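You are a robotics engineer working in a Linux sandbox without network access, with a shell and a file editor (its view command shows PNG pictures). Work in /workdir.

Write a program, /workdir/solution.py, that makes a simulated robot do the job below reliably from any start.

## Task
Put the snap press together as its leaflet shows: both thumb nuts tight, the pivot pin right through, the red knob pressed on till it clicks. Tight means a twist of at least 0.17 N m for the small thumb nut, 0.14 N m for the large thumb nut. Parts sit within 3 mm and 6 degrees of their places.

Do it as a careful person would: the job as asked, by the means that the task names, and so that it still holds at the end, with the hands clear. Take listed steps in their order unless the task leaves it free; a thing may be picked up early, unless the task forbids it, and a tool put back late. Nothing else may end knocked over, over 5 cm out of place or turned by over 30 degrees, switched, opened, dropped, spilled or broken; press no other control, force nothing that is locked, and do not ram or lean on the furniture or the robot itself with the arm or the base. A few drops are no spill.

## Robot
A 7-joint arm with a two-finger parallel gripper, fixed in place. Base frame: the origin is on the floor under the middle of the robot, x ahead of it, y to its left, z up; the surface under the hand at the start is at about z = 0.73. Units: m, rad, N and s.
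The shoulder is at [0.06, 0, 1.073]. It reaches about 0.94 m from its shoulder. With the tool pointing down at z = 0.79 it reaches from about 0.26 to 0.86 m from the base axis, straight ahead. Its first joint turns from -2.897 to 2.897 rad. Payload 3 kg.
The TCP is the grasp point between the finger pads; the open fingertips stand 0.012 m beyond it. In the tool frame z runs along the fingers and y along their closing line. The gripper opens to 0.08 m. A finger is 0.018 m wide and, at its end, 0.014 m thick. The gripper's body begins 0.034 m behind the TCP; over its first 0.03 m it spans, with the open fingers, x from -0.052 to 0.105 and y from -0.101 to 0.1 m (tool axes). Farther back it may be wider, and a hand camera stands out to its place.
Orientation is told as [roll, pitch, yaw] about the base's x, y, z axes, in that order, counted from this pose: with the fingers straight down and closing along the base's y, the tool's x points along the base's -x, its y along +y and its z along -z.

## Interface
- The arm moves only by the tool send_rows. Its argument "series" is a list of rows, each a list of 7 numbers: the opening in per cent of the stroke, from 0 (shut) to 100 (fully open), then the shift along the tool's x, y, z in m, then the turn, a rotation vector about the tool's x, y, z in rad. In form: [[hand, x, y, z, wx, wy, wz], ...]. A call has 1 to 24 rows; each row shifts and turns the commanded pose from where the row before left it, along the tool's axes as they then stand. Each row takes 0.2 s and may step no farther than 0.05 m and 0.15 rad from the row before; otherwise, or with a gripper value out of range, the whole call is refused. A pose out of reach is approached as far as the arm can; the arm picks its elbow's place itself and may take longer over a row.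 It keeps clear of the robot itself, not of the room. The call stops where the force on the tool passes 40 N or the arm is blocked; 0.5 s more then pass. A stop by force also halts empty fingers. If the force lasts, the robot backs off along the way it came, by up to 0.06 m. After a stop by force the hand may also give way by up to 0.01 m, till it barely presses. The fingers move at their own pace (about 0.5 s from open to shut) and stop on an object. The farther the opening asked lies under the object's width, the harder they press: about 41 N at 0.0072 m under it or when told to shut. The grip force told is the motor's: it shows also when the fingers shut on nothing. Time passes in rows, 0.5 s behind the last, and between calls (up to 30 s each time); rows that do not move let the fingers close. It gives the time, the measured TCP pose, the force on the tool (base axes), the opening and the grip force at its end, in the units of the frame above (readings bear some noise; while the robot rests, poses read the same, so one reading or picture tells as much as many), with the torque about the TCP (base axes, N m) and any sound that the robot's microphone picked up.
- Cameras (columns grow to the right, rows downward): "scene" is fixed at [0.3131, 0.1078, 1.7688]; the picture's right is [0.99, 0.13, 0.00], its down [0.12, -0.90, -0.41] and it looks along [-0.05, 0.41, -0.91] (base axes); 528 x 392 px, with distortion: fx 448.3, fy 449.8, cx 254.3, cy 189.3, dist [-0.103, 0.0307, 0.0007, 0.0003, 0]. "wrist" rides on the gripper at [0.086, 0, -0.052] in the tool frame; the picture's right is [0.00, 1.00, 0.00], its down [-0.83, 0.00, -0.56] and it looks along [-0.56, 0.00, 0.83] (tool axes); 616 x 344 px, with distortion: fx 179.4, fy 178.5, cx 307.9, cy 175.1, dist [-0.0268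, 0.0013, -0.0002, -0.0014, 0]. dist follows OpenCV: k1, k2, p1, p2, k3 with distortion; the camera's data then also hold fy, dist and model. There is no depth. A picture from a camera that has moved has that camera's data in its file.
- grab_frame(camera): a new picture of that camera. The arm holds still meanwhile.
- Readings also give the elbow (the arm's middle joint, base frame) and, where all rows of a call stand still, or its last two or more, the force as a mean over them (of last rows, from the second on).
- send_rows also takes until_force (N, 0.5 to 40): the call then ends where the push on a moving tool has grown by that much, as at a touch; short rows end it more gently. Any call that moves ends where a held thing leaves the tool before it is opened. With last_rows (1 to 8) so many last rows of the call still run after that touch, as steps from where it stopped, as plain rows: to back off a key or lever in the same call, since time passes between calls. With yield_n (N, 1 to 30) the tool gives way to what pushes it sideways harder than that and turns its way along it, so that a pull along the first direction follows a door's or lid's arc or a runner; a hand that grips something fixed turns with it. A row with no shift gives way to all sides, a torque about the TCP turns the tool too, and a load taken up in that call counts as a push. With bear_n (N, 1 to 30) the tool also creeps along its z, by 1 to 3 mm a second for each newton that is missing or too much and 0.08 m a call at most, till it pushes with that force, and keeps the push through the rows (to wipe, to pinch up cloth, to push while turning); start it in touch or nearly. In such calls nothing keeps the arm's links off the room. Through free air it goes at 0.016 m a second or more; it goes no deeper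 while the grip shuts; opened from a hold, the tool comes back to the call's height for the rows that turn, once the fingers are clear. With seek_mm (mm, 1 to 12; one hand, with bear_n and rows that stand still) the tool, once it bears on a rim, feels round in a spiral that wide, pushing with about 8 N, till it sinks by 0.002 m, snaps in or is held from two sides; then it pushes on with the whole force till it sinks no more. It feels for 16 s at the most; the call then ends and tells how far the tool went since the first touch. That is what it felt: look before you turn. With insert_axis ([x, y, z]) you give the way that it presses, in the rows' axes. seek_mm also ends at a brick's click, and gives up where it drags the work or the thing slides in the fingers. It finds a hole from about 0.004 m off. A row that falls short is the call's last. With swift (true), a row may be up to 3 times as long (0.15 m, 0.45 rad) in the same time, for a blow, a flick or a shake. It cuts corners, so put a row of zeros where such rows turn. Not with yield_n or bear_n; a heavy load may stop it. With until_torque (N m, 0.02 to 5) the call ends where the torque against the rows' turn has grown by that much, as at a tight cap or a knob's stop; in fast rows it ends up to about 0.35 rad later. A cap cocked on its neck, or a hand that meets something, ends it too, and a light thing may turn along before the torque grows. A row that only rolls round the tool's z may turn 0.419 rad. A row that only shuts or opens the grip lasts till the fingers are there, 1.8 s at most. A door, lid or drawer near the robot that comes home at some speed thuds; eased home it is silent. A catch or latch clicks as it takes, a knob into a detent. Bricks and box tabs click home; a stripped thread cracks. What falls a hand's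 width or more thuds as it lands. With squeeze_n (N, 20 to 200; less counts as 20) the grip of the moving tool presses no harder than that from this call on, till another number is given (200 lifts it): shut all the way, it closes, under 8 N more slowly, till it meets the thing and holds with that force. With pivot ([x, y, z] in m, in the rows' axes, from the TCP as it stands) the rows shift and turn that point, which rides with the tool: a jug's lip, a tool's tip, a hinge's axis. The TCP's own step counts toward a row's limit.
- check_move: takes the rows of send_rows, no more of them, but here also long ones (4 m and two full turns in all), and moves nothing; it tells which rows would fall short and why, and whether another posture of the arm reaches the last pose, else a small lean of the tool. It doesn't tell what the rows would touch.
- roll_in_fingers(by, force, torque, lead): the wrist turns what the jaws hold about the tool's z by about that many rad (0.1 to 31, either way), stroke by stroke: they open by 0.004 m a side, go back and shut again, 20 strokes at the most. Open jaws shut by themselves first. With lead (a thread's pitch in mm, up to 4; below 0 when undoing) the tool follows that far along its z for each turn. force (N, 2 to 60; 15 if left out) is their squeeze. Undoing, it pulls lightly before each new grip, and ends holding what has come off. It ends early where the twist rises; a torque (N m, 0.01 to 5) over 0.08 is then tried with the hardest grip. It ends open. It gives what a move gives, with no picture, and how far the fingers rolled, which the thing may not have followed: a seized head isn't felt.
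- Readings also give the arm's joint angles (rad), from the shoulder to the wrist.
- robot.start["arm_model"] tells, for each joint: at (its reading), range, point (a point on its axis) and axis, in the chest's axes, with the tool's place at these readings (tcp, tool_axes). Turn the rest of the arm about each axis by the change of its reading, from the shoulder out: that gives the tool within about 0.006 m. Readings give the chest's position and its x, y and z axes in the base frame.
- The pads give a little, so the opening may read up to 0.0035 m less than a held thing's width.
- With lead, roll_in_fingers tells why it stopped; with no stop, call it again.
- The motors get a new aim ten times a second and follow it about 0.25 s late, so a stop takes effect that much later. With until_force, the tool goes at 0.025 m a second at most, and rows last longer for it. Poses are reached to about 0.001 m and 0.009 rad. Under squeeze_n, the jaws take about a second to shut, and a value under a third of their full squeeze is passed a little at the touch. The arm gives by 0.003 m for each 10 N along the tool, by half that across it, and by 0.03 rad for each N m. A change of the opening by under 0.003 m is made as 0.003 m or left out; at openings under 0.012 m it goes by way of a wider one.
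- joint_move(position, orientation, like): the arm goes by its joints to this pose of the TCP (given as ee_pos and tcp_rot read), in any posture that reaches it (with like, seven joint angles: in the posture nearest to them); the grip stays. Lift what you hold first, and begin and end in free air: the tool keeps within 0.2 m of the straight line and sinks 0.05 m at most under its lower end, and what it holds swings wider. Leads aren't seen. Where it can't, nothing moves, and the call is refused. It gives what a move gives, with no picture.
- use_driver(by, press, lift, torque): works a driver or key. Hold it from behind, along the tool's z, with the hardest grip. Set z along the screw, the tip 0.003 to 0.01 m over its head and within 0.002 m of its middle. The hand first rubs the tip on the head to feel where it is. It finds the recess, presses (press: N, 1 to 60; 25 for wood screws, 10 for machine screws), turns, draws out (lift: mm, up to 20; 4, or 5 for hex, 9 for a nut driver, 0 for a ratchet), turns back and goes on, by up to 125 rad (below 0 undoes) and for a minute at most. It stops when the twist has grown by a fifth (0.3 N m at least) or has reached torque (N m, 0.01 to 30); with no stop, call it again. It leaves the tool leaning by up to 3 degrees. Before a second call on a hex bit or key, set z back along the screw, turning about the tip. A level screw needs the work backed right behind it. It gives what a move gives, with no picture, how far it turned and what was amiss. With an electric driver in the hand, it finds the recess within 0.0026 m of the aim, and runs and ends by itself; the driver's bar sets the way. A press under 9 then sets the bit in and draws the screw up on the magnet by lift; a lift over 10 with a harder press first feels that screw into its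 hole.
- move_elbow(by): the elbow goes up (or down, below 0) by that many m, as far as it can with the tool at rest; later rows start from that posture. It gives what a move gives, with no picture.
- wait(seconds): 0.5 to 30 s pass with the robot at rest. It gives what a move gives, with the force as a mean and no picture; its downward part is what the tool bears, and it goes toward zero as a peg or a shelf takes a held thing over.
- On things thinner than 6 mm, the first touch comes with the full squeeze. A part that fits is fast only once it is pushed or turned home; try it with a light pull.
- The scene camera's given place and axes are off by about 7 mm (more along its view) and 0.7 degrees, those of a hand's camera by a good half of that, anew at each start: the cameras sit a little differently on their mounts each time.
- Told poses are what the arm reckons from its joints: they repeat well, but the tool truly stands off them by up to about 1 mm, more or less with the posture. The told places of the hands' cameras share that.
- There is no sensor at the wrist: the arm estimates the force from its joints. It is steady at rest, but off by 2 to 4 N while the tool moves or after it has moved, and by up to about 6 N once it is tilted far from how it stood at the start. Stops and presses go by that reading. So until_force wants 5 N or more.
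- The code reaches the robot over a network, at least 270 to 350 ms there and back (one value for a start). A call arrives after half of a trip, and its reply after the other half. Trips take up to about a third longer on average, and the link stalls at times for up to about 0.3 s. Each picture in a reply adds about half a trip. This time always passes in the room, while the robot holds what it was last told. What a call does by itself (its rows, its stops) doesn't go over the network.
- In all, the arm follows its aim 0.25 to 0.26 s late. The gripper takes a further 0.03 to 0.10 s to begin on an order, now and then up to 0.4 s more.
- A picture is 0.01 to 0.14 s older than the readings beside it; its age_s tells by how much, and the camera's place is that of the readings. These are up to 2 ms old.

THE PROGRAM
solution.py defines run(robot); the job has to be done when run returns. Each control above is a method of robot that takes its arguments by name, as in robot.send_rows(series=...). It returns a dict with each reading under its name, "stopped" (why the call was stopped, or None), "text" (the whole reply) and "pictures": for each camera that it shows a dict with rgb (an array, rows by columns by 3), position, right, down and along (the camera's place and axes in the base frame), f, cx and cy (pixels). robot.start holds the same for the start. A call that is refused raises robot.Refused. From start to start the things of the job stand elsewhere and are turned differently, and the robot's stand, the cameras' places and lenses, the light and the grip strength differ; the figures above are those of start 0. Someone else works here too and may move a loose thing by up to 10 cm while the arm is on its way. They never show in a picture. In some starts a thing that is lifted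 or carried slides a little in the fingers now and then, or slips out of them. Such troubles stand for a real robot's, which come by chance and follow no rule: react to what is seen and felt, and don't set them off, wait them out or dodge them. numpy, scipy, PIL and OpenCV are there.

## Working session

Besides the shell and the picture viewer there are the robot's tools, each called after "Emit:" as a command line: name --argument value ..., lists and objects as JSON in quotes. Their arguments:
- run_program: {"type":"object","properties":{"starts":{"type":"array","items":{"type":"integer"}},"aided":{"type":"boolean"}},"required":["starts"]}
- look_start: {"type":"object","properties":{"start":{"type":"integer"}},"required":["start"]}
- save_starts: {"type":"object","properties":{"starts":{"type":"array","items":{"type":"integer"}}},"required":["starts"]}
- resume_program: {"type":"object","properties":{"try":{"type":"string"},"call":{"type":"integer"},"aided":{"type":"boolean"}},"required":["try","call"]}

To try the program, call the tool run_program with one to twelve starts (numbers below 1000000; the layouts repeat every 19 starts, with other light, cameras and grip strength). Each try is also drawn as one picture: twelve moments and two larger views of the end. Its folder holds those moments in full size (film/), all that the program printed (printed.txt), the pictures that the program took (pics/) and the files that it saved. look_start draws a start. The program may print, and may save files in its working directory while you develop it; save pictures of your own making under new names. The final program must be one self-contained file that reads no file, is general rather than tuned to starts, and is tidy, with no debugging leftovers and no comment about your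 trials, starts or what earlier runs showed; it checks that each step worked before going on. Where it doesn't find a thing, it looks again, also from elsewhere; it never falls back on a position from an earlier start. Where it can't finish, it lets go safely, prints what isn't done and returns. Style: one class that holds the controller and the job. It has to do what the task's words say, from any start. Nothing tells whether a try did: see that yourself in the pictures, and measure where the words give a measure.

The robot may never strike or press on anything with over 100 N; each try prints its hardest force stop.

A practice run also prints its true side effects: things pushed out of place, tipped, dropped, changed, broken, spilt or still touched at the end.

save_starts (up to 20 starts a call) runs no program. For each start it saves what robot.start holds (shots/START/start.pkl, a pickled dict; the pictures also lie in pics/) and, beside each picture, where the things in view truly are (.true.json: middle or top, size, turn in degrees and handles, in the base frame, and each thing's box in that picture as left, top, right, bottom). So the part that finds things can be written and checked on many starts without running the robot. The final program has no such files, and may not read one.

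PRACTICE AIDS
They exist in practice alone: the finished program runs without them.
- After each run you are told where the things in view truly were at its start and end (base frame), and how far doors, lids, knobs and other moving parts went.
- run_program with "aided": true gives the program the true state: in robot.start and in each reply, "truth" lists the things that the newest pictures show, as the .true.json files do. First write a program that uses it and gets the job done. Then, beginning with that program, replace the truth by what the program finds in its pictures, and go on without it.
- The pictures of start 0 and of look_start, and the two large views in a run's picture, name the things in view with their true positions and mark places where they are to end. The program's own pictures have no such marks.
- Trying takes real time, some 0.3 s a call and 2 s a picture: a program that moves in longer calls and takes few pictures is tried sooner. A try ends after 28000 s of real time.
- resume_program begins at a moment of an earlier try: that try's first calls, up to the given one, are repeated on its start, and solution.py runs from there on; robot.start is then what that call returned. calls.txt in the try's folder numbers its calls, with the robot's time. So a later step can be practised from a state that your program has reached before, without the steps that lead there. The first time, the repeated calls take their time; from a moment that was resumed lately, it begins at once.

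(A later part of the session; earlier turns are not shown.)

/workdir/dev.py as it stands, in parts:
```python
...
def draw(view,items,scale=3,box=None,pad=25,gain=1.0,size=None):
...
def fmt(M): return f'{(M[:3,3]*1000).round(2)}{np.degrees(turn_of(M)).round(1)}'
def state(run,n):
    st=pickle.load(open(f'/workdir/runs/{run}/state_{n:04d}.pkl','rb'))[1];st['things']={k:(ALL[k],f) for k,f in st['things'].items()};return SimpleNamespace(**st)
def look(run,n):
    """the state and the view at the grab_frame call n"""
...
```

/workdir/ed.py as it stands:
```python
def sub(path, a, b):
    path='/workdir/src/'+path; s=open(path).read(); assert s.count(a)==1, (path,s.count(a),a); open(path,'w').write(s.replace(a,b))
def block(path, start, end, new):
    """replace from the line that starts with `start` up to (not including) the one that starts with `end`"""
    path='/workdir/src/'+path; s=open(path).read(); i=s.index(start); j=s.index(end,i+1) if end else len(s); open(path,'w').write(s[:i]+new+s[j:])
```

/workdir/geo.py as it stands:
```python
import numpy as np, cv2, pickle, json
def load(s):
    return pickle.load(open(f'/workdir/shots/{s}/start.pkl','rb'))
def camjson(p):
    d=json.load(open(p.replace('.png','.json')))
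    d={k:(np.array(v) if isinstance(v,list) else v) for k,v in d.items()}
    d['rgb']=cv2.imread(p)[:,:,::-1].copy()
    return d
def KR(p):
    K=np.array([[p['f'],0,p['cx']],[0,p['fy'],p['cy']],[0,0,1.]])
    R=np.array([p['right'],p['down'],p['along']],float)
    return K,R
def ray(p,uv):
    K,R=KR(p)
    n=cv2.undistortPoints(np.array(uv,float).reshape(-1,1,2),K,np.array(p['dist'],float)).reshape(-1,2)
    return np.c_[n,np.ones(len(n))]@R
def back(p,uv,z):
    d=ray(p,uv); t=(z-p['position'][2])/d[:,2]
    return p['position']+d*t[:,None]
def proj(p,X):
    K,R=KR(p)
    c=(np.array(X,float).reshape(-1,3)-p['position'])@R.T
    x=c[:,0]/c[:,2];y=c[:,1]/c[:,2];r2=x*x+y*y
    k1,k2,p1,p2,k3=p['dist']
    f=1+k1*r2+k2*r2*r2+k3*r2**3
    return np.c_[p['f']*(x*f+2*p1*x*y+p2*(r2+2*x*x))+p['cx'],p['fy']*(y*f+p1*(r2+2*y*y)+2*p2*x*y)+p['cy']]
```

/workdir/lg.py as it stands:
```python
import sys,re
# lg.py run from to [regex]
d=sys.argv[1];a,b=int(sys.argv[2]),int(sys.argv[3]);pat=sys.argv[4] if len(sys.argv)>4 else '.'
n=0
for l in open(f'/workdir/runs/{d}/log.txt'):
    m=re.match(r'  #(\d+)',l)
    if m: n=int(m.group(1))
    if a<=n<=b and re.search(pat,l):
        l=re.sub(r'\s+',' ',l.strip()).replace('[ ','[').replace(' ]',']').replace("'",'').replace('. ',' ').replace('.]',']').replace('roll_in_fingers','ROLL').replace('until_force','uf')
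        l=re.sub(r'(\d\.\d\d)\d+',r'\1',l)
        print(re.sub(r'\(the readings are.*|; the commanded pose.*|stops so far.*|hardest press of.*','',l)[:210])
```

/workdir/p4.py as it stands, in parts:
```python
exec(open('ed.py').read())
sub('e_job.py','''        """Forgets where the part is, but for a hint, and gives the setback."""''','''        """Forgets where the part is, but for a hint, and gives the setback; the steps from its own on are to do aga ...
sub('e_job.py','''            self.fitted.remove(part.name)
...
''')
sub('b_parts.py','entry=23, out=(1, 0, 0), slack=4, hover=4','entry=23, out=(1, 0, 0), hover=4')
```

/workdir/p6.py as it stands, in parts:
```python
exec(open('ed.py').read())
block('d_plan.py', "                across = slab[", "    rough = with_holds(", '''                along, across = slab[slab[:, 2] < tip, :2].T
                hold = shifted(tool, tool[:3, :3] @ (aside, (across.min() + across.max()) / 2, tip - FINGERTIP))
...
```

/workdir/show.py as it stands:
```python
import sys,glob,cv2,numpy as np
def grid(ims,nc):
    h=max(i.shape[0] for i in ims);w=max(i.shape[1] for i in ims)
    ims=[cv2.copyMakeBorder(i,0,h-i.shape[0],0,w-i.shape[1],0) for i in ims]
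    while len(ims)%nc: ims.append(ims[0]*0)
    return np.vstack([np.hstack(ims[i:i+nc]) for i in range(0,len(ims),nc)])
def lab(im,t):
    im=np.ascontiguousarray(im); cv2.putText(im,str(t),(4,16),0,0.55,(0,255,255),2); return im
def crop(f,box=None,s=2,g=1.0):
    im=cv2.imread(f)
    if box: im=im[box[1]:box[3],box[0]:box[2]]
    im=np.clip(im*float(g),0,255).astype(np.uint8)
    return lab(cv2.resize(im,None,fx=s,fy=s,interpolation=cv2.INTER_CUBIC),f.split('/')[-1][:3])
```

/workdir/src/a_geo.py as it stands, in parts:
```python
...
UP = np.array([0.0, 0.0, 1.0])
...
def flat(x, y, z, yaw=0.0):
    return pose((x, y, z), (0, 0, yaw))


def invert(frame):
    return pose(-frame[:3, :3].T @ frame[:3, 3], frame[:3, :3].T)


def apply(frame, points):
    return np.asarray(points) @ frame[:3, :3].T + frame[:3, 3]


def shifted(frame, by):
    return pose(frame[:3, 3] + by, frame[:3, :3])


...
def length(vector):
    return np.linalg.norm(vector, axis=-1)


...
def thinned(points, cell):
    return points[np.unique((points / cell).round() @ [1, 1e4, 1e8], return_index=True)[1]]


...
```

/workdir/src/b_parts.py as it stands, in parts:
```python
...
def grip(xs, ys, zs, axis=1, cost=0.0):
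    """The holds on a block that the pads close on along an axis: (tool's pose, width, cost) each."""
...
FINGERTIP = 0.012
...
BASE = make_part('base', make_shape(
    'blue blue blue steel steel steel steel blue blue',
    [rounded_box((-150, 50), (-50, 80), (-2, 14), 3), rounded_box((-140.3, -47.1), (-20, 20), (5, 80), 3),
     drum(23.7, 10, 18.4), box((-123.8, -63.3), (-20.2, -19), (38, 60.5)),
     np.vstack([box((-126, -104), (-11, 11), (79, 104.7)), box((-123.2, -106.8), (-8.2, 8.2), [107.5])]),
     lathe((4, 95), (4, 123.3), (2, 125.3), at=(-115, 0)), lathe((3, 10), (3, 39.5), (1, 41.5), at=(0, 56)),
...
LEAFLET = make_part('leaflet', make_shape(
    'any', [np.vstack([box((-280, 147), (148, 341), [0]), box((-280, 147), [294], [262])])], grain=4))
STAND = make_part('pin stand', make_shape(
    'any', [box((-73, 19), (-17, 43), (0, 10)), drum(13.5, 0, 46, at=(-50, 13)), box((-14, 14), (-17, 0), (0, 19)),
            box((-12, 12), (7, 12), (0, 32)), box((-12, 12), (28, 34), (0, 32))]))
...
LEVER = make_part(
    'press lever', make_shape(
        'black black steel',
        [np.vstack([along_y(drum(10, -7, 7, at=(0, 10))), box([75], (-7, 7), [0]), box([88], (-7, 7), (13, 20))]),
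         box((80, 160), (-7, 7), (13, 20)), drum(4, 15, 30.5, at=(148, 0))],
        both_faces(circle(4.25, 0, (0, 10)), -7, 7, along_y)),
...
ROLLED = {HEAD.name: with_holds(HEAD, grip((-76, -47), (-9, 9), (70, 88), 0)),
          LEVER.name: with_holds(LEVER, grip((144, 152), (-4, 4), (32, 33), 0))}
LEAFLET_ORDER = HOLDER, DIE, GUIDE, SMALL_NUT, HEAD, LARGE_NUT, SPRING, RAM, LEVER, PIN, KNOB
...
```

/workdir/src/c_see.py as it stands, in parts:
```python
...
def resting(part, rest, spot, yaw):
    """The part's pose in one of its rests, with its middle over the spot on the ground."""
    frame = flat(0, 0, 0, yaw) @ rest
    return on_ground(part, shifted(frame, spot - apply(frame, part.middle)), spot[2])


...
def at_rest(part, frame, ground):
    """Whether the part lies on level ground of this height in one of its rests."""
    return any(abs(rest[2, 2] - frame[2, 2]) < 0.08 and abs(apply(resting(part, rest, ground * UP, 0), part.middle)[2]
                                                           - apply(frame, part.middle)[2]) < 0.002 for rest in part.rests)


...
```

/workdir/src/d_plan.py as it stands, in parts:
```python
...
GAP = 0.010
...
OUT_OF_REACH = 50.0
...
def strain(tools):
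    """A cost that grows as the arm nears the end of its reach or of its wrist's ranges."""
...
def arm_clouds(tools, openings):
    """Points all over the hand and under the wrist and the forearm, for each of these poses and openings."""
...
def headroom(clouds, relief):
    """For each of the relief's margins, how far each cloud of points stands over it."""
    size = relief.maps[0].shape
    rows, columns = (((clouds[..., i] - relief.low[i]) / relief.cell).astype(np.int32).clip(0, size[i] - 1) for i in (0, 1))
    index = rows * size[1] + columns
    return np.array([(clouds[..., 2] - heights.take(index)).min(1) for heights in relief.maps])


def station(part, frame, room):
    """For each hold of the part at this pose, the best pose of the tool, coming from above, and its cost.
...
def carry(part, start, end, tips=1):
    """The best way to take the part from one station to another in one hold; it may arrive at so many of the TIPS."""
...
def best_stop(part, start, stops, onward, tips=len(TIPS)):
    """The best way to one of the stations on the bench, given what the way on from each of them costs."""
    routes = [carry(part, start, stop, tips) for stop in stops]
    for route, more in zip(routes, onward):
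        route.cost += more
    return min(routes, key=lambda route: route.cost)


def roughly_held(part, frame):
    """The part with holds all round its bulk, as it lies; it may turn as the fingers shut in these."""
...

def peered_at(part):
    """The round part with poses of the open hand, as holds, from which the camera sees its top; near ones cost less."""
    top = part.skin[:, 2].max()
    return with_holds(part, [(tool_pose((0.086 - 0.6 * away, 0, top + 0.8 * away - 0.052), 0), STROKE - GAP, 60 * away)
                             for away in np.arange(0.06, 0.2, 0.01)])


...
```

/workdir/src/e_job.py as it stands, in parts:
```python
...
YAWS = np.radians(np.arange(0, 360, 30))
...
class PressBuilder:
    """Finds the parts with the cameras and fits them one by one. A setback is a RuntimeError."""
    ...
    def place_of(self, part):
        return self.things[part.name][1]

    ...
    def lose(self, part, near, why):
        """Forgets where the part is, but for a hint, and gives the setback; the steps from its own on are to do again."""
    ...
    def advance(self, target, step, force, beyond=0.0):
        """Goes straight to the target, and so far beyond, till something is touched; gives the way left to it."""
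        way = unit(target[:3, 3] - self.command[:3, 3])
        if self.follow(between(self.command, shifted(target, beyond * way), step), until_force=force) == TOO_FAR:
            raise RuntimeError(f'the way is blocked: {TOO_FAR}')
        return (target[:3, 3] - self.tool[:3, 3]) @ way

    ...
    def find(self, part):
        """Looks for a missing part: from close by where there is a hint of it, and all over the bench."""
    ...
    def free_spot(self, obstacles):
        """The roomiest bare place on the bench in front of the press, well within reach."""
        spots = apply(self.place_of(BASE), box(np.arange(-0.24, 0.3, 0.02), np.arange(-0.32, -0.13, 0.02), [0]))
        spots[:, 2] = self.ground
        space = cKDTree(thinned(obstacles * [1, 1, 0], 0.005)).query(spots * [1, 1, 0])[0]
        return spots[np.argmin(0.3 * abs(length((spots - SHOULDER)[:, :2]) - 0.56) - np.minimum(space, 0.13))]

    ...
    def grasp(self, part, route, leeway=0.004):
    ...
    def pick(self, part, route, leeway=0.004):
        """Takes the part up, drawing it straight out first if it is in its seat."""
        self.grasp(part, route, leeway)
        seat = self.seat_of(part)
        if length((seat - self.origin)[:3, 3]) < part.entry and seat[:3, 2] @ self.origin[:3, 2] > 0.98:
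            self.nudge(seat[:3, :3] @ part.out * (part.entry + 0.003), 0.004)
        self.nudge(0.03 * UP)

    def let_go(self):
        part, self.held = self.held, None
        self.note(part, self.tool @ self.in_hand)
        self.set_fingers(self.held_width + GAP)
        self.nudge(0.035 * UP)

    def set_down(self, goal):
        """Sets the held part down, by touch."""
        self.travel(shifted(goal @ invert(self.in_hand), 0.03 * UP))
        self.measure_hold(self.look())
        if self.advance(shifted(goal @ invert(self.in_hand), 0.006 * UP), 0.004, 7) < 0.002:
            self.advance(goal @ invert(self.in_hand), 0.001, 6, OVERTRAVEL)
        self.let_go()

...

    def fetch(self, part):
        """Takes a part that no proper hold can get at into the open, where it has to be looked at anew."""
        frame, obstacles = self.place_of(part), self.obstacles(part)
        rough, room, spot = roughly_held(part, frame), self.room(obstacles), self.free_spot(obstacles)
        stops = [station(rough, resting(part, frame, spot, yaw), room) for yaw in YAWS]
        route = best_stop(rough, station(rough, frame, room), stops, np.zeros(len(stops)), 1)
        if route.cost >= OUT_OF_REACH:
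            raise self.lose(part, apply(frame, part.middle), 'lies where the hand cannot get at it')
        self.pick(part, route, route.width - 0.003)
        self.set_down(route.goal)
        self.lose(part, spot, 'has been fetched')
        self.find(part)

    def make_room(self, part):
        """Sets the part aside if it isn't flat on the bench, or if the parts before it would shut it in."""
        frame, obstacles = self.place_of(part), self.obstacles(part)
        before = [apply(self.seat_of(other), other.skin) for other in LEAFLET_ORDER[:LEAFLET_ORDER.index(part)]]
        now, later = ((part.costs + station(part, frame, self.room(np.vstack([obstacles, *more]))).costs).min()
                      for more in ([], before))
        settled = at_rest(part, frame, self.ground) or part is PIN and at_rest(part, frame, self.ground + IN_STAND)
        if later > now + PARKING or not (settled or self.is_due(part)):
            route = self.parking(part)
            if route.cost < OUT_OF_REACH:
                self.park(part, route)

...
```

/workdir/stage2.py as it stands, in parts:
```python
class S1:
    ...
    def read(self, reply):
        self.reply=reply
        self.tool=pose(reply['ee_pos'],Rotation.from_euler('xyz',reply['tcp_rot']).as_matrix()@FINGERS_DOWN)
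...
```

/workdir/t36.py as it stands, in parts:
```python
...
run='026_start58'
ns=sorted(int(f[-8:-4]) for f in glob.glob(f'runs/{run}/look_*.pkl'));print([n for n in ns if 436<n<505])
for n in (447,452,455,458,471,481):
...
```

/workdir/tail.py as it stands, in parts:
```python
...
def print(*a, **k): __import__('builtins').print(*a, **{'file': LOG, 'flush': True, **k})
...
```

View /workdir/runs/028_start73/film.png

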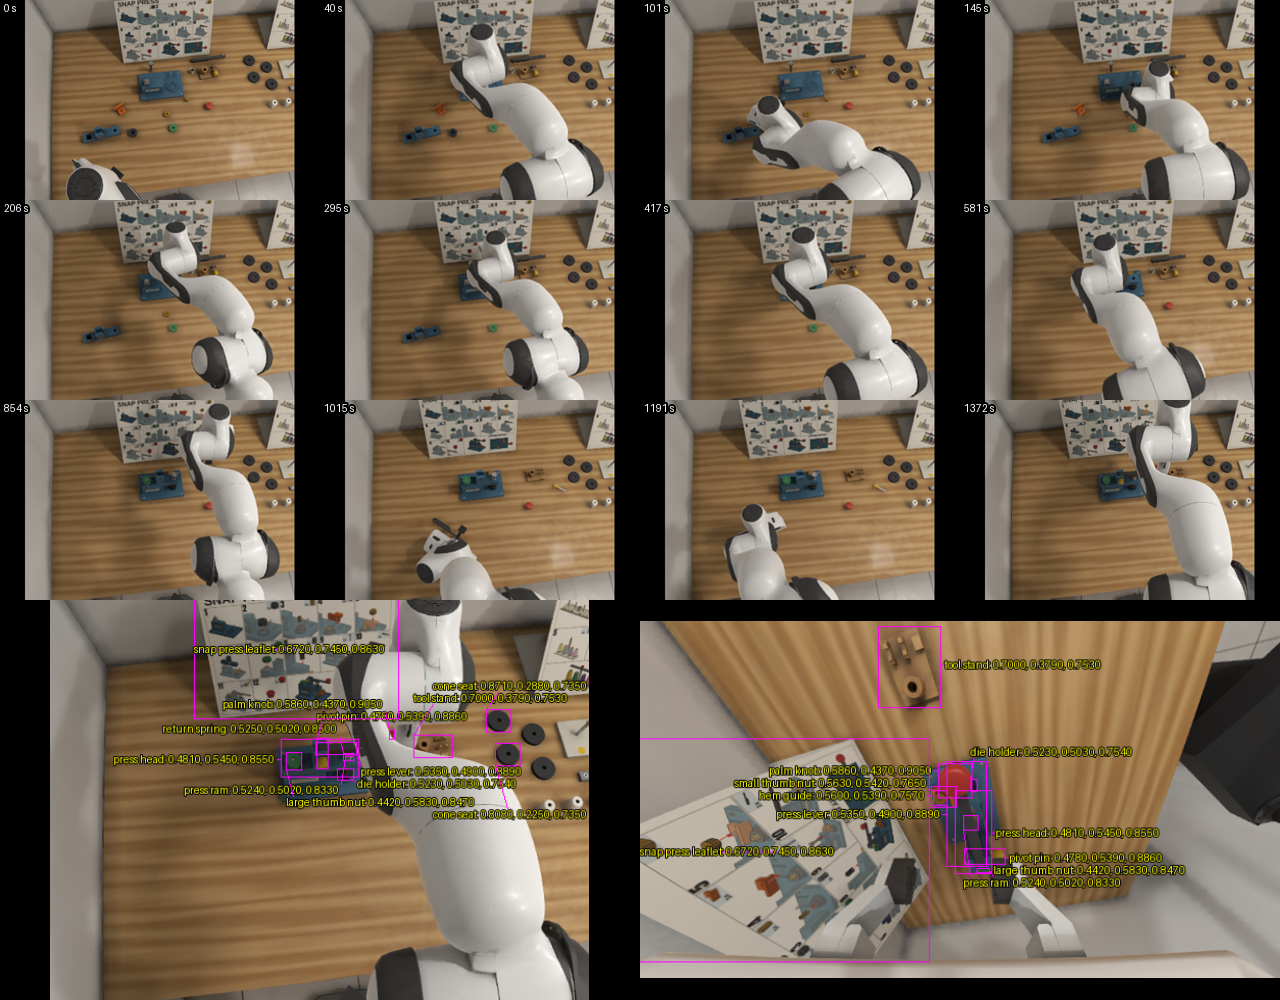

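```bash
cd /workdir && sed -n 61,215p runs/028_start73/log.txt | grep -v -E 'colour|track|!!|parking press lever pivot|plan press lever pivot' | cut -c1-190
```

```text
== find press lever state 345
  #346 t812 24  p=[ 98.05  46.72 205.28] F=[1.1 0.6 0.1] Tz=-0.20 w=79.8/0  
  #347 t814 8  p=[ 96.64  34.42 205.19] F=[ 1.1 -0.1 -0.8] Tz=-0.13 w=79.8/0  
  #350 t821 19  p=[ 96.57  34.35 205.39] F=[ 0.4  0.8 -0.3] Tz=0.00 w=79.8/0  
  #353 t827 19  p=[ 96.93  34.25 160.09] F=[ 2.3  1.4 -0.7] Tz=0.13 w=79.8/0  
    search press lever 2.44 [110.02 112.08   7.58][89.1 19.5 19.1] 2.3s
    rummage press lever 2.41 [110.   112.08   7.6 ][89.2 19.5 19.1] 7.7s
== fit press lever state 355
 plan press lever: cost 50.01 w14 hold [58.  0. 17.] goal [-59.86   0.05 146.95][-0.   1.7  0.1] lean 2 heading 90 (0.1s)
 parking press lever: cost 50.09 w14 hold [57.33  0.   17.63] goal [-273.08 -127.01   -0.42][ -0.  -0. -45.] lean 5 heading -315 (1.4s)
 parking press lever: cost 50.09 w14 hold [57.33  0.   17.63] goal [-273.08 -127.01   -0.42][ -0.  -0. -45.] lean 5 heading -315 (1.4s)
== fetch press lever state 355
  #356 t854 24  p=[152.93 115.96 157.44] F=[ 0.7 -0.6 -1.9] Tz=-0.02 w=52.8/0  
  #357 t856 7  p=[158.8  123.33  56.53] F=[ 2.5  0.3 -0.5] Tz=0.23 w=52.8/0  
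    fit press lever s=0.88 d(tool)=[0.16 0.51 0.1 ] r=[0.3 0.  0.1] -> [109.45 112.38   7.16][89.  19.2 19.2]
  #360 t860 2  p=[158.87 123.53  40.63] F=[ 0.9  0.1 -1.6] Tz=0.13 w=52.8/0  
  #361 t862 7 {'until_force': 7} p=[158.8  123.44  16.63] F=[ 1.3 -0.4 -0.7] Tz=-0.01 w=52.8/0  
    advance -> 0.7
    fit press lever s=0.89 d(tool)=[-0.23  0.04  0.58] r=[ 0.   0.2 -0. ] -> [109.56 112.64   6.75][88.8 19.3 19.1]
  #364 t866 3  p=[158.87 123.8   16.23] F=[2.3 0.3 0.8] Tz=0.00 w=19.7/44  
  #365 t868 3  p=[158.23 123.18  47.03] F=[-0.4  0.2 -3.6] Tz=-0.01 w=19.7/44  
  #366 t874 24  p=[-97.   -89.23 156.67] F=[ 1.8  0.4 -3.5] Tz=0.11 w=19.7/44  
  #367 t876 9  p=[-195.51 -171.83   45.82] F=[ 2.2  0.6 -3. ] Tz=0.12 w=19.7/44  
    refit press lever s=0.20 d=[0.01 0.16 0.09] r=[-0. -0. -0.] -> [-146.24 -161.48   36.59][  24.8 -115.  -113.2] 0.1s
  #370 t880 6 {'until_force': 7} p=[-195.08 -171.56   21.42] F=[ 0.9  1.3 -3.2] Tz=-0.03 w=19.7/44  
    advance -> -1.2
  #371 t883 18 {'until_force': 6} p=[-195.01 -171.92   15.92] F=[ 1.1  1.  -3.3] Tz=0.07 w=19.7/44 stopped in row 8: TOUCH 
    advance -> -0.7
  #372 t885 3  p=[-195.01 -171.92   14.92] F=[ 1.3  1.5 -1.5] Tz=0.10 w=29.7/0  
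  #373 t886 3  p=[-195.44 -172.46   49.72] F=[ 1.1  0.7 -1.3] Tz=-0.06 w=29.7/0  
== find press lever state 373
  #374 t893 24  p=[-215.73 -179.01  124.42] F=[ 0.1  0.4 -1.3] Tz=-0.18 w=79.8/0  
  #375 t895 6  p=[-220.11 -181.12  139.33] F=[ 1.4  0.4 -1.2] Tz=-0.02 w=79.8/0  
  #378 t901 19  p=[-220.11 -180.27  138.83] F=[ 1.4 -0.1 -1.7] Tz=-0.02 w=79.8/0  
  #381 t908 19  p=[-219.9  -180.77  138.63] F=[ 1.4  1.  -2. ] Tz=0.04 w=79.8/0  
    search press lever 2.02 [-164.76 -130.51   10.4 ][ 63.1 -97.2 -78.3] 2.4s
    rummage press lever 2.39 [-165.75 -129.95    6.88][ 56.4 -86.5 -86.5] 7.8s
 plan press lever: cost 50.01 w14 hold [58.  0. 17.] goal [-59.86   0.05 146.95][-0.   1.7  0.1] lean 2 heading 90 (0.1s)
 parking press lever: cost 5.87 w20 hold [57.07 10.63 10.  ] goal [-262.3  -116.21    6.57][ 84.9 -35.1 -35.1] lean 5 heading -315 (1.3s)
 parking press lever: cost 5.87 w20 hold [57.07 10.63 10.  ] goal [-262.3  -116.21    6.57][ 84.9 -35.1 -35.1] lean 5 heading -315 (1.4s)
== park press lever  state 383
  #384 t929 24  p=[-202.36 -179.38   72.73] F=[ 1.3  1.9 -0.9] Tz=0.10 w=30.4/0  
  #385 t931 7  p=[-197.98 -178.82   57.42] F=[ 0.5 -0.1 -1. ] Tz=0.12 w=30.4/0  
    fit press lever s=0.94 d(tool)=[-0.18  0.02  0.02] r=[0.3 0.3 0.1] -> [-165.66 -129.79    6.55][ 56.3 -86.8 -86.2]
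  #388 t934 2  p=[-198.12 -178.55   41.92] F=[ 0.7  0.7 -1.8] Tz=0.08 w=30.4/0  
  #389 t936 7 {'until_force': 7} p=[-198.47 -178.92   16.42] F=[ 0.5  0.2 -1.6] Tz=0.03 w=30.4/0  
    advance -> -0.9
    fit press lever s=0.93 d(tool)=[-0.02  0.01 -0.09] r=[ 0.1 -0.1  0. ] -> [-165.67 -129.76    6.74][ 56.4 -86.9 -86.2]
  #392 t939 1 {'until_force': 7} p=[-197.41 -178.14   16.62] F=[ 0.4  0.6 -1.4] Tz=-0.02 w=30.4/0  
    advance -> 0.5
  #393 t941 3  p=[-198.05 -178.07   17.52] F=[ 0.4  1.8 -2.2] Tz=0.12 w=19.7/44  
  #394 t942 3  p=[-197.69 -178.4    47.22] F=[ 0.8 -0.3 -2.9] Tz=0.16 w=19.7/44  
  #395 t946 14  p=[-228.75 -163.65   46.62] F=[ 1.1  1.7 -3. ] Tz=0.00 w=19.7/44  
    refit press lever s=0.87 d=[0.02 0.23 1.06] r=[-0.  0.  0.] -> [-262.09 -117.05   35.09][ 84.9 -35.  -35. ] 0.1s
  #398 t950 6 {'until_force': 7} p=[-229.1  -164.16   23.12] F=[ 0.5  0.2 -4.6] Tz=0.01 w=19.7/44  
    advance -> -0.4
  #399 t953 18 {'until_force': 6} p=[-229.31 -163.95   17.92] F=[ 0.8  0.9 -4.4] Tz=0.07 w=19.7/44 stopped in row 10: TOUCH 
    advance -> 0.4
  #400 t954 3  p=[-229.39 -163.88   17.92] F=[ 0.8  0.8 -2.1] Tz=0.05 w=29.7/0  
  #401 t956 3  p=[-229.31 -163.93   52.72] F=[ 0.4  1.2 -2.2] Tz=0.00 w=29.7/0  
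 plan press lever: cost 50.01 w14 hold [58.  0. 17.] goal [-59.86   0.05 146.95][-0.   1.7  0.1] lean 2 heading 90 (0.1s)
== roll_over press lever  state 401
  #402 t961 20  p=[-185.69 -248.6    56.57] F=[-1.3  0.8 -1.1] Tz=-0.09 w=17.7/0  
    fit press lever s=0.88 d(tool)=[0.26 0.34 0.24] r=[ 0.1 -0.2  0. ] -> [-262.36 -116.89    6.58][ 84.8 -34.9 -35.1]
  #405 t964 2  p=[-184.63 -248.83   39.97] F=[-0.6 -0.2 -0.8] Tz=0.02 w=17.7/0  
  #406 t966 7 {'until_force': 7} p=[-184.63 -248.98   16.37] F=[-0.8  1.  -1.5] Tz=0.10 w=17.7/0  
    advance -> 0.3
    fit press lever s=0.92 d(tool)=[ 0.03 -0.13  0.05] r=[-0.  -0.1  0. ] -> [-262.37 -116.73    6.53][ 84.7 -34.9 -35.2]
  #409 t970 3  p=[-184.56 -249.05   16.47] F=[-1.1  0.8 -1.2] Tz=0.15 w=0.0/34  
Setback: the press lever is not gripped as meant
== recover  state 409
  #410 t972 3  p=[-184.63 -248.98   16.47] F=[-0.8  0.7 -1.2] Tz=0.17 w=0.0/34  
  #411 t973 4  p=[-184.2  -249.37   66.17] F=[ 0.1  0.6 -1.4] Tz=-0.13 w=0.0/34  
== find press lever state 411
  #412 t979 24  p=[-184.63 -248.49  125.57] F=[ 0.1  0.4 -3.3] Tz=-0.12 w=79.8/0  
  #413 t982 7  p=[-184.56 -248.97  139.67] F=[ 0.8 -0.4 -3.3] Tz=-0.15 w=79.8/0  
  #416 t988 19  p=[-184.91 -249.05  139.77] F=[ 1.8 -0.4 -1.9] Tz=-0.05 w=79.8/0  
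  #419 t995 19  p=[-184.56 -249.4   139.47] F=[ 2.   0.1 -0.8] Tz=0.11 w=79.8/0  
    search press lever 2.50 [-265.53 -117.41    6.51][ 85.8 -31.7 -32. ] 4.4s
    rummage press lever 2.31 [-265.53 -117.41    6.52][ 85.8 -31.7 -32. ] 9.1s
== fit press lever state 421
 plan press lever: cost 50.01 w14 hold [58.  0. 17.] goal [-59.86   0.05 146.95][-0.   1.7  0.1] lean 2 heading 90 (0.1s)
== roll_over press lever  state 421
  #422 t1015 15  p=[-179.12 -243.58   55.17] F=[-1.1  1.1 -0.8] Tz=-0.09 w=17.8/0  
    fit press lever s=0.93 d(tool)=[ 0.01 -0.02  0.05] r=[-0.  -0.3  0. ] -> [-265.46 -117.32    6.41][ 85.5 -31.6 -32.1]
  #425 t1018 1  p=[-178.34 -243.23   40.77] F=[-0.7  0.8 -2.2] Tz=0.08 w=17.8/0  
  #426 t1020 7 {'until_force': 7} p=[-177.99 -243.32   15.87] F=[-0.8  1.8 -1.7] Tz=-0.07 w=17.8/0  
    advance -> 0.1
    fit press lever s=0.94 d(tool)=[ 0.07  0.01 -0.13] r=[-0.  -0.1 -0. ] -> [-265.46 -117.33    6.52][ 85.4 -31.6 -32.1]
  #429 t1024 3  p=[-178.13 -243.32   16.07] F=[-0.3  1.8 -1.6] Tz=-0.02 w=0.0/34  
Setback: the press lever is not gripped as meant
== recover  state 429
  #430 t1025 3  p=[-178.13 -243.32   16.07] F=[-0.3  1.6 -1.7] Tz=0.00 w=0.0/34  
  #431 t1027 4  p=[-178.27 -243.85   65.97] F=[-0.1 -0.4 -2.2] Tz=0.01 w=0.0/34  
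== find press lever state 431
  #432 t1033 24  p=[-178.83 -243.68  124.17] F=[-0.2  1.1 -1.7] Tz=-0.07 w=79.8/0  
  #433 t1035 8  p=[-178.62 -243.17  139.77] F=[ 1.3  2.3 -1.5] Tz=0.10 w=79.8/0  
  #436 t1042 19  p=[-178.34 -243.03  139.87] F=[ 2.3 -0.2 -1.5] Tz=-0.04 w=79.8/0  
  #439 t1048 19  p=[-178.2  -243.6   139.97] F=[ 1.3  0.4 -1.1] Tz=-0.01 w=79.8/0  
    search press lever 2.59 [-270.24 -119.24    6.7 ][ 87.1 -27.3 -27.4] 4.2s
    rummage press lever 2.45 [-270.23 -119.25    6.7 ][ 87.1 -27.3 -27.4] 8.7s
== fit press lever state 441
 plan press lever: cost 50.01 w14 hold [58.  0. 17.] goal [-59.86   0.05 146.95][-0.   1.7  0.1] lean 2 heading 90 (0.1s)
== roll_over press lever  state 441
  #442 t1068 14  p=[-171.34 -235.23   55.66] F=[ 0.3 -0.  -1.1] Tz=0.10 w=18.0/0  
    fit press lever s=0.92 d(tool)=[-0.31  0.2  -0.21] r=[ 0.1 -0.1 -0. ] -> [-270.32 -119.7     6.72][ 87.  -27.3 -27.4]
  #445 t1070 1  p=[-171.63 -236.23   40.56] F=[ 0.1  1.1 -0.6] Tz=0.19 w=18.0/0  
  #446 t1073 7 {'until_force': 7} p=[-171.27 -237.02   15.66] F=[-1.  2. -1.] Tz=0.01 w=18.0/0  
    advance -> -0.2
    fit press lever s=0.94 d(tool)=[ 0.07 -0.12  0.02] r=[ 0.  -0.2 -0.1] -> [-270.44 -119.62    6.67][ 86.9 -27.2 -27.4]
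  #449 t1076 3  p=[-171.27 -237.02   15.76] F=[-1.3  1.9 -1.7] Tz=0.04 w=0.0/34  
Setback: the press lever is not gripped as meant
== recover  state 449
  #450 t1078 3  p=[-171.27 -237.02   15.76] F=[-1.3  2.  -1.6] Tz=0.03 w=0.0/34  
  #451 t1080 4  p=[-170.92 -237.06   65.76] F=[ 0.1  1.1 -1.7] Tz=-0.15 w=0.0/34  
== find press lever state 451
  #452 t1086 24  p=[-171.41 -236.81  121.26] F=[ 1.4  0.3 -1. ] Tz=0.01 w=80.0/0  
  #453 t1088 9  p=[-171.56 -236.52  139.36] F=[ 1.4 -0.1 -1.6] Tz=0.02 w=80.0/0  
  #456 t1095 19  p=[-171.13 -236.24  139.16] F=[-0.7  1.6 -1.7] Tz=0.02 w=80.0/0  
  #459 t1101 19  p=[-171.27 -236.38  139.36] F=[-0.3  0.8 -1.2] Tz=-0.13 w=80.0/0  
    search press lever 2.60 [-272.43 -121.83    6.38][ 87.8 -23.3 -23.2] 6.6s
    rummage press lever 2.48 [-272.43 -121.83    6.38][ 87.9 -23.3 -23.2] 11.0s
== fit press lever state 461
```

```bash
cd /workdir && python3 lg.py 028_start73 461 492 | grep -v -E 'colour|track' | cut -c1-170; cat > t42.py <<'EOF'
exec(open('dev.py').read())
ims=[]
for run,n,k in (('028_start73',408,401),('028_start73',484,477)):
    me,v=look(run,n);F=me.place_of(LEVER);H=invert(F)@me.tool
    print('hold',(H[:3,3]*1000).round(1),'tip',(apply(H,FINGERTIP*UP)*1000).round(1),'z',H[:3,2],'x',H[:3,0])
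    ims.append(draw(v,[(LEVER,F)],box=(250,130,390,260),scale=4,gain=1.4))
cv2.imwrite('tmp.png',np.hstack(ims))
R=ROLLED[LEVER.name]
EOF
python3 t42.py; grep -l "roll_over press lever" runs/*/log.txt
```

```text
#462 t1131 20 p=[-227.62 -159.4 56.41] F=[0.9 0.4 -1.2] Tz=0.01 w=29.8/0
fit press lever s=0.90 d(tool)=[-0.62 0.29 -0.06] r=[0 -0.1 -0] -> [-273.12 -121.79 6.6][87.9 -23.2 -23.3]
#465 t1134 1 p=[-227.34 -159.13 41.21] F=[1 -1.1 -1] Tz=-0.06 w=29.8/0
#466 t1136 7 {uf: 7} p=[-228.05 -158.86 16.11] F=[1.7 0.3 -0.7] Tz=0.03 w=29.8/0
advance -> -0.4
fit press lever s=0.90 d(tool)=[0.07 -0.02 -0.24] r=[0.5 0.1 0] -> [-273 -121.76 6.88][88.4 -23.4 -23.2]
#469 t1140 3 p=[-227.9 -158.86 16.31] F=[1.6 -0.1 -0.7] Tz=0.13 w=19.7/44
#470 t1141 3 p=[-228.26 -159.34 45.41] F=[-0 1.7 -4] Tz=-0.11 w=19.7/43
#471 t1146 21 p=[-220.52 -198.43 45.84] F=[0.7 1.3 -2.8] Tz=0.15 w=19.7/44
refit press lever s=0.88 MOVED from 0.65 d=[0.19 0.28 2.73] r=[0 0.1 0.2] -> [-215.68 -256.31 33.08][61.8 79.9 79.9] 0.2s
#474 t1150 6 {uf: 7} p=[-220.66 -198.31 24.74] F=[0.5 0.1 -1.9] Tz=0.05 w=19.7/43
advance -> -0.2
#475 t1153 18 {uf: 6} p=[-221.16 -198.1 19.24] F=[1.5 0.4 -3.3] Tz=0.05 w=19.7/44 stopped in row 10: TOUCH
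advance -> 0.3
#476 t1155 3 p=[-220.24 -198.73 19.24] F=[1.4 0.1 0.1] Tz=0.04 w=29.7/0
#477 t1156 3 p=[-220.94 -198.85 54.04] F=[0.1 0.9 -1.9] Tz=0.02 w=29.7/0
plan press lever: cost 50.01 w14 hold [58 0 17] goal [-59.86 0.05 146.95][-0 1.7 0.1] lean 2 heading 90 (0.1s)
== roll_over press lever state 477
#478 t1161 18 p=[-218.97 -104.03 55.58] F=[-0.2 1.1 -1.7] Tz=0.04 w=17.7/0
fit press lever s=0.95 d(tool)=[-0.38 -0.42 0.17] r=[0 0.3 -0.1] -> [-216.11 -255.63 6.47][61.3 80.1 80.5]
#481 t1164 1 p=[-220.31 -103.54 41.78] F=[2.1 0.6 -0.2] Tz=-0.07 w=17.7/0
#482 t1166 7 {uf: 7} p=[-220.17 -103.84 15.18] F=[-0 0.7 1.1] Tz=0.07 w=17.7/0
advance -> -0.9
fit press lever s=0.91 d(tool)=[0.22 -0.22 -0.31] r=[-0.2 0.1 -0.1] -> [-215.71 -255.32 6.83][61.1 80.1 80.5]
#485 t1169 1 {uf: 7} p=[-219.96 -103.77 16.38] F=[0.7 0.8 0.6] Tz=0.06 w=17.7/0
advance -> 0.4
#486 t1171 3 p=[-219.96 -103.91 16.28] F=[0.6 0.8 0.4] Tz=0.14 w=7.0/44
#487 t1176 19 p=[-258.77 -114.32 39.28] F=[0.1 1.6 -2.1] Tz=0.00 w=7.0/44
#488 t1177 3 p=[-259.19 -114.32 39.28] F=[-0.7 1.6 -1.5] Tz=-0.09 w=17.0/0
#489 t1179 3 p=[-259.41 -113.95 74.68] F=[-0.9 0.6 -2] Tz=-0.02 w=17.0/0
plan press lever: cost 0.14 w14 hold [58.67 -0 17.63] goal [-59.86 0.05 146.95][-0 1.7 0.1] lean 7 heading 270 (0.1s)
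#490 t1184 22 p=[-237.35 -201.13 57.04] F=[1.7 1 -0.2] Tz=0.06 w=24.0/0
fit press lever s=0.94 d(tool)=[-0.73 1.5 -0.01] r=[0.1 -0 -0.9] -> [-221.92 -256.95 -0.39][-0 0 106.3]
hold [148.2   9.9  39. ] tip [148.3   0.1  32.1] z [ 0.   -0.82 -0.58] x [ 0.    0.58 -0.82]
hold [147.6   8.7  35.8] tip [147.5  -2.6  31.7] z [-0.01 -0.94 -0.34] x [-0.   -0.34  0.94]
runs/021_start6/log.txt
runs/026_start59/log.txt
runs/028_start73/log.txt
```

View /workdir/tmp.png

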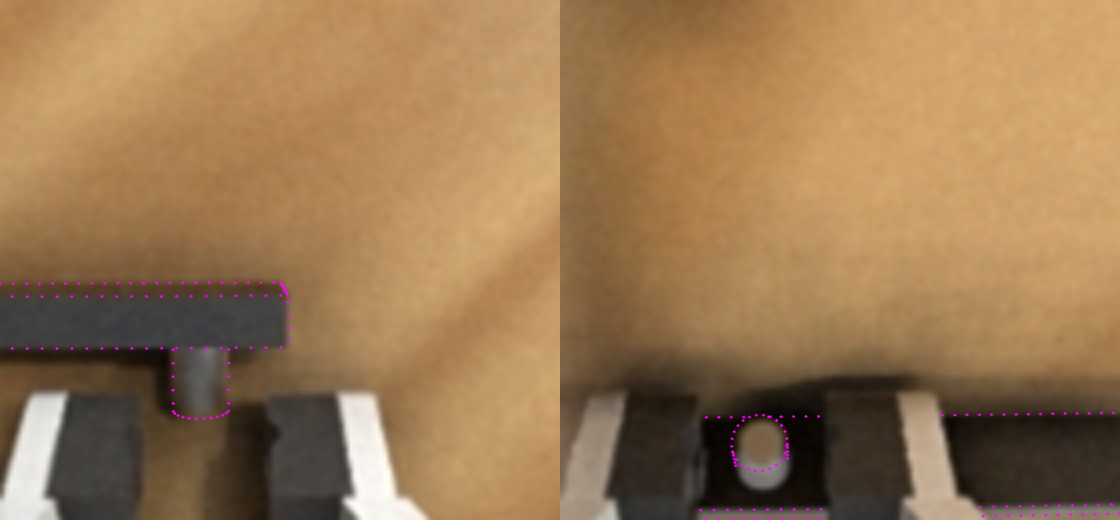

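```bash
cd /workdir && cat > t43.py <<'EOF'
exec(open('dev.py').read())
run='028_start73'
ns=sorted(int(f[-8:-4]) for f in glob.glob(f'runs/{run}/look_*.pkl'))
ims=[]
for n in [k for k in ns if k<365][:12]:
    me,v=look(run,n)
    im=draw(v,[(LEAFLET,me.place_of(LEAFLET)),(STAND,me.place_of(STAND))],box=(0,0,616,344),scale=0.72,gain=1.2)
    cv2.putText(im,str(n),(3,20),0,.7,(0,255,255),2);ims.append(im)
cv2.imwrite('tmp.png',np.vstack([np.hstack(ims[i:i+3]) for i in range(0,len(ims)-2,3)]))
EOF
python3 t43.py
```

```text
(no output)
```

View /workdir/tmp.png

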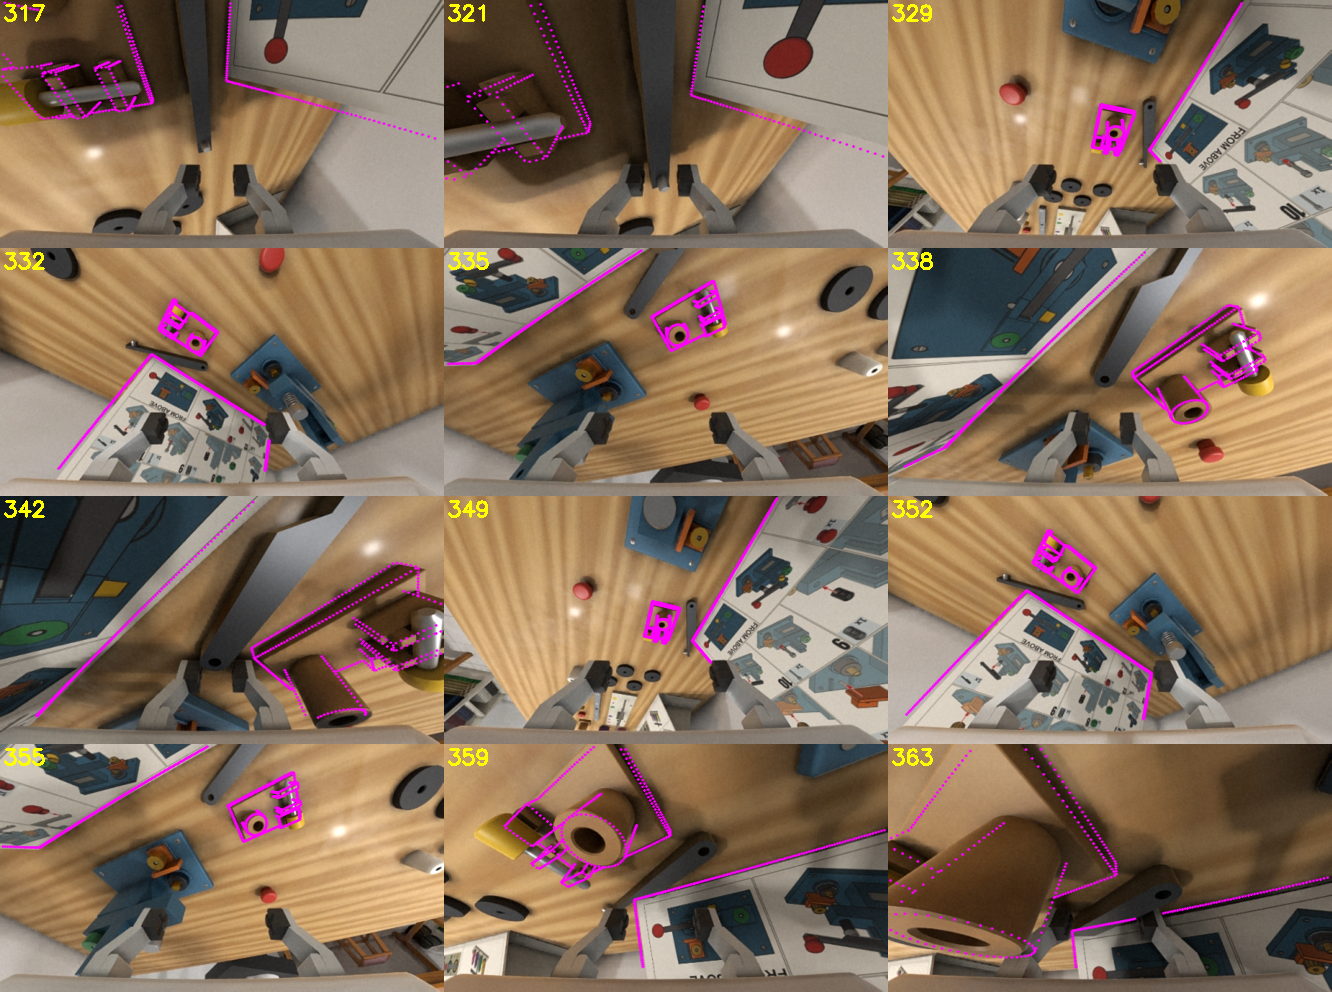

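```bash
cd /workdir && cat > p7.py <<'EOF'
exec(open('ed.py').read())
sub('b_parts.py', "grip((144, 152), (-4, 4), (32, 33), 0))", "grip((144, 152), (-1.5, 1.5), (31.5, 32.5), 0, -0.9))")
sub('d_plan.py', '''def peered_at(part):''', '''def dragging(part, start, room):
    """The best way to drag the part straight over the bench from a station; its cost is mostly that of the best hold after."""
    skin, routes = apply(start.frame, thinned(part.skin, 0.004)), [SimpleNamespace(cost=OUT_OF_REACH)]
    for far, bearing in product((0.04, 0.06, 0.08, 0.12), np.radians(np.arange(0, 360, 15))):
        shift = far * flat(0, 0, 0, bearing)[:3, 0]
        steps = np.linspace(0.1, 1, 10)[:, None, None] * shift + 0.001 * UP
        if headroom(skin + steps, room)[1].min() > 0:
            end = station(part, shifted(start.frame, shift), room)
            route = carry(part, start, end)
            hand = arm_clouds([start.frame @ route.hold], route.width + GAP)
            if route.cost < OUT_OF_REACH and headroom(hand + steps, room)[0].min() > 0:
                route.cost = (part.costs + end.costs).min() + 0.05 * route.cost
                routes.append(route)
    return min(routes, key=lambda route: route.cost)


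def peered_at(part):''')
EOF
python3 p7.py; cat > t40.py <<'EOF'
exec(open('dev.py').read())
for run,n in (('027_start73',313),('027_start73',333),('027_start73',354),('028_start73',335),('028_start73',355)):
    me=PressBuilder.__new__(PressBuilder);vars(me).update(vars(state(run,n)));me.shunned=[]
    part=LEVER;t=time.time()
    frame, obstacles = me.place_of(part), me.obstacles(part)
    rough, room, spot = roughly_held(part, frame), me.room(obstacles), me.free_spot(obstacles)
    P=invert(me.place_of(BASE))
    def show(st):
        c=rough.costs+st.costs
        for i in np.argsort(c)[:2]: print('   ',round(c[i],2),round(rough.costs[i],2),round(rough.widths[i]*1000),(rough.holds[i][:3,3]*1000).round(),'y',rough.holds[i][:3,1],'z',rough.holds[i][:3,2])
    st=station(rough, frame, room);print(n,fmt(P@frame));show(st)
    r=dragging(rough,st,room)
    if r.cost<50:
        print('  drag',round(r.cost,2),fmt(P@r.goal),'w',round(r.width*1000),(r.hold[:3,3]*1000).round(),r.hold[:3,2],'strain',strain(np.array([frame@r.hold,r.goal@r.hold])),round(time.time()-t));show(station(rough,r.goal,room))
EOF
python3 t40.py
```

```text
313 [118.92 121.64  -0.44][-0.   0.   1.9]
    7.3 3.03 16 [149.  -2.  23.] y [ 0.   -0.94 -0.34] z [-0.    0.34 -0.94]
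    7.31 3.03 16 [149.  -2.  23.] y [-0.    0.94  0.34] z [-0.    0.34 -0.94]
  drag 6.44 [176.89 106.16  -0.43][-0.   0.   1.9] w 13 [136.  -5.  29.] [-0.    0.34 -0.94] strain [0.27 0.47] 8
    5.86 2.36 15 [97. -3. 25.] y [ 0.   -0.94 -0.34] z [-0.    0.34 -0.94]
    5.86 2.36 15 [97. -3. 25.] y [-0.    0.94  0.34] z [-0.    0.34 -0.94]
333 [124.6  131.93  -0.53][-0.  -0.  -1.5]
    7.62 3.03 16 [149.  -2.  23.] y [ 0.   -0.94 -0.34] z [-0.    0.34 -0.94]
    7.63 3.03 16 [149.  -2.  23.] y [-0.    0.94  0.34] z [-0.    0.34 -0.94]
  drag 6.36 [176.59 101.98  -0.51][-0.  -0.  -1.5] w 16 [149.  -2.  23.] [-0.    0.34 -0.94] strain [1.02 0.27] 7
    5.79 2.36 15 [97. -3. 25.] y [ 0.   -0.94 -0.34] z [-0.    0.34 -0.94]
    5.8 2.36 15 [97. -3. 25.] y [-0.    0.94  0.34] z [-0.    0.34 -0.94]
354 [-137.89   97.69   -0.75][-0.  -0.   8.3]
    15.68 10.32 16 [147.  -7.  32.] y [-0.47  0.81  0.34] z [-0.39  0.16 -0.91]
    18.49 13.45 15 [150.  -5.  35.] y [-0.24  0.91  0.34] z [-0.34  0.25 -0.91]
  drag 11.73 [-77.89  97.73  -0.75][-0.  -0.   8.3] w 8 [149.  -6.  35.] [-0. -0. -1.] strain [2.32 2.81] 9
    10.17 5.13 15 [115.  -4.  27.] y [ 0.   -0.94 -0.34] z [-0.26  0.33 -0.91]
    10.17 5.13 15 [115.  -4.  27.] y [-0.    0.94  0.34] z [-0.26  0.33 -0.91]
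335 [107.45 110.37   6.15][89.  19.9 19.7]
    10.04 9.3 14 [-14.   9.  17.] y [-0.44 -0.01 -0.9 ] z [-0.   -1.    0.01]
    10.04 9.3 14 [-14.   9.  17.] y [0.44 0.01 0.9 ] z [-0.   -1.    0.01]
355 [110.02 112.08   7.58][89.1 19.5 19.1]
    13.4 11.24 42 [49.  9. 10.] y [-0.66 -0.01 -0.75] z [ 0.13 -0.99 -0.1 ]
    14.56 13.69 42 [32.  9. 11.] y [-0.66 -0.01 -0.75] z [ 0.13 -0.99 -0.1 ]
```

```bash
cd /workdir && cat > p8.py <<'EOF'
exec(open('ed.py').read())
block('e_job.py', '    def fetch(self, part):', '    def make_room(self, part):', '''    def fetch(self, part):
        """Brings a part that no proper hold can get at toward the open, where it has to be looked at anew.

        Rather than lift it far from its middle, the hand drags it to where it can be held better.
        """
        frame, obstacles = self.place_of(part), self.obstacles(part)
        rough, room, spot = roughly_held(part, frame), self.room(obstacles), self.free_spot(obstacles)
        start, stops = station(rough, frame, room), [station(rough, resting(part, frame, spot, yaw), room) for yaw in YAWS]
        route = best_stop(rough, start, stops, np.zeros(len(stops)), 1)
        if route.cost >= OUT_OF_REACH:
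            raise self.lose(part, apply(frame, part.middle), 'lies where the hand cannot get at it')
        lopsided = length(apply(route.hold, FINGERTIP * UP) - part.skin.mean(0)) > 0.022 and at_rest(part, frame, self.ground)
        if lopsided and (drag := dragging(rough, start, room)).cost < (rough.costs + start.costs).min():
            self.grasp(part, drag, drag.width - 0.003)
            self.advance(shifted(self.command, (drag.goal - frame)[:3, 3] + 0.001 * UP), 0.004, 12)
            self.let_go()
        else:
            self.pick(part, route, route.width - 0.003)
            self.set_down(route.goal)
        self.lose(part, apply(self.place_of(part), part.middle), 'has been fetched')
        self.find(part)

''')
EOF
python3 p8.py; python3 mk.py x1.py runs/027_start73/state_0313.pkl; grep -n "def toppled" -A16 src/c_see.py
```

```text
225:def toppled(part, frame, ground):
226-    """The pose in which the part comes to rest if it is let go on the ground at this one."""
227-    up = frame[2, :3]
228-    spin = flat(0, 0, 0, np.arctan2(-up[1], -up[0]) if part.round else 0)
229-    up = max((apply(spin, rest[2, :3]) for rest in part.rests), key=lambda other: other @ up)
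230-    corners = apply(frame, np.vstack(part.corners))
231-    foot = corners[corners[:, 2] < corners[:, 2].min() + 0.0003].mean(0)
232-    turn = Rotation.align_vectors([UP], [frame[:3, :3] @ up])[0].as_matrix()
233-    return on_ground(part, pose(foot, turn) @ shifted(frame, -foot), ground)
234-
235-
236-def turned_over(part, frame):
237-    """The pose of a round part with its main body in the same place, but end for end."""
238-    middle = part.corners[0].mean(0)
239-    return frame @ pose(middle, (np.pi, 0, 0)) @ pose(-middle)
240-
241-
```

Emit:
resume_program --try "027_start73" --call 313

```text
start 73: the program crashed; ended at 906 s after 65 calls; force stops 0; side effects: none; picture: runs/029_start73/film.png
truly, at the start (base frame, m): die holder middle [0.248, 0.508, 0.74], turned 13.0 degrees; lower die middle [0.514, 0.412, 0.741], turned 48.0 degrees; hem guide middle [0.294, 0.616, 0.743], turned 162.0 degrees; press head middle [0.158, 0.609, 0.774], turned -37.0 degrees; return spring middle [0.644, 0.475, 0.743], turned 32.0 degrees; press ram middle [0.53, 0.632, 0.772], turned 139.0 degrees; press lever middle [0.748, 0.453, 0.745], turned -43.0 degrees; pivot pin middle [0.711, 0.396, 0.76], turned -41.0 degrees; small thumb nut middle [0.405, 0.441, 0.739], turned 87.0 degrees; large thumb nut middle [0.372, 0.383, 0.739], turned -6.0 degrees; palm knob middle [0.55, 0.316, 0.743], turned -168.0 degrees
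truly, at the end (base frame, m): die holder middle [0.523, 0.503, 0.754], turned -61.0 degrees; lower die middle [0.524, 0.503, 0.764], turned 76.0 degrees; press head middle [0.481, 0.545, 0.855], turned -45.0 degrees; return spring middle [0.525, 0.502, 0.85], turned 25.0 degrees; press ram middle [0.524, 0.502, 0.833], turned 78.0 degrees; press lever middle [0.536, 0.49, 0.889], turned -45.0 degrees; pivot pin middle [0.786, 0.21, 0.745], turned 7.0 degrees; large thumb nut middle [0.442, 0.583, 0.847], turned 39.0 degrees; palm knob middle [0.55, 0.316, 0.743], turned -168.0 degrees; snap press leaflet middle [0.693, 0.689, 0.863], turned -45.0 degrees; tool stand middle [0.719, 0.305, 0.753], turned -28.0 degrees; cone seat middle [0.809, 0.225, 0.735], turned -44.0 degrees; cone seat middle [0.871, 0.288, 0.735], turned -45.0 degrees
Traceback (most recent call last):
  File "solution.py", line 1753, in run
    try: me.build()
         ~~~~~~~~^^
  File "solution.py", line 1614, in build
    self.work()
    ~~~~~~~~~^^
  File "solution.py", line 1731, in g
    try: r = f(me, *a, **k)
             ~^^^^^^^^^^^^^
  File "solution.py", line 1585, in work
    step(part)
    ~~~~^^^^^^
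  File "solution.py", line 1731, in g
    try: r = f(me, *a, **k)
             ~^^^^^^^^^^^^^
  File "solution.py", line 1480, in fit
    self.check_ends(part)
    ~~~~~~~~~~~~~~~^^^^^^
  File "solution.py", line 1731, in g
    try: r = f(me, *a, **k)
             ~^^^^^^^^^^^^^
  File "solution.py", line 1461, in check_ends
    frame = self.place_of(part)
  File "solution.py", line 987, in place_of
    return self.things[part.name][1]
           ~~~~~~~~~~~^^^^^^^^^^^
KeyError: 'pivot pin'
```

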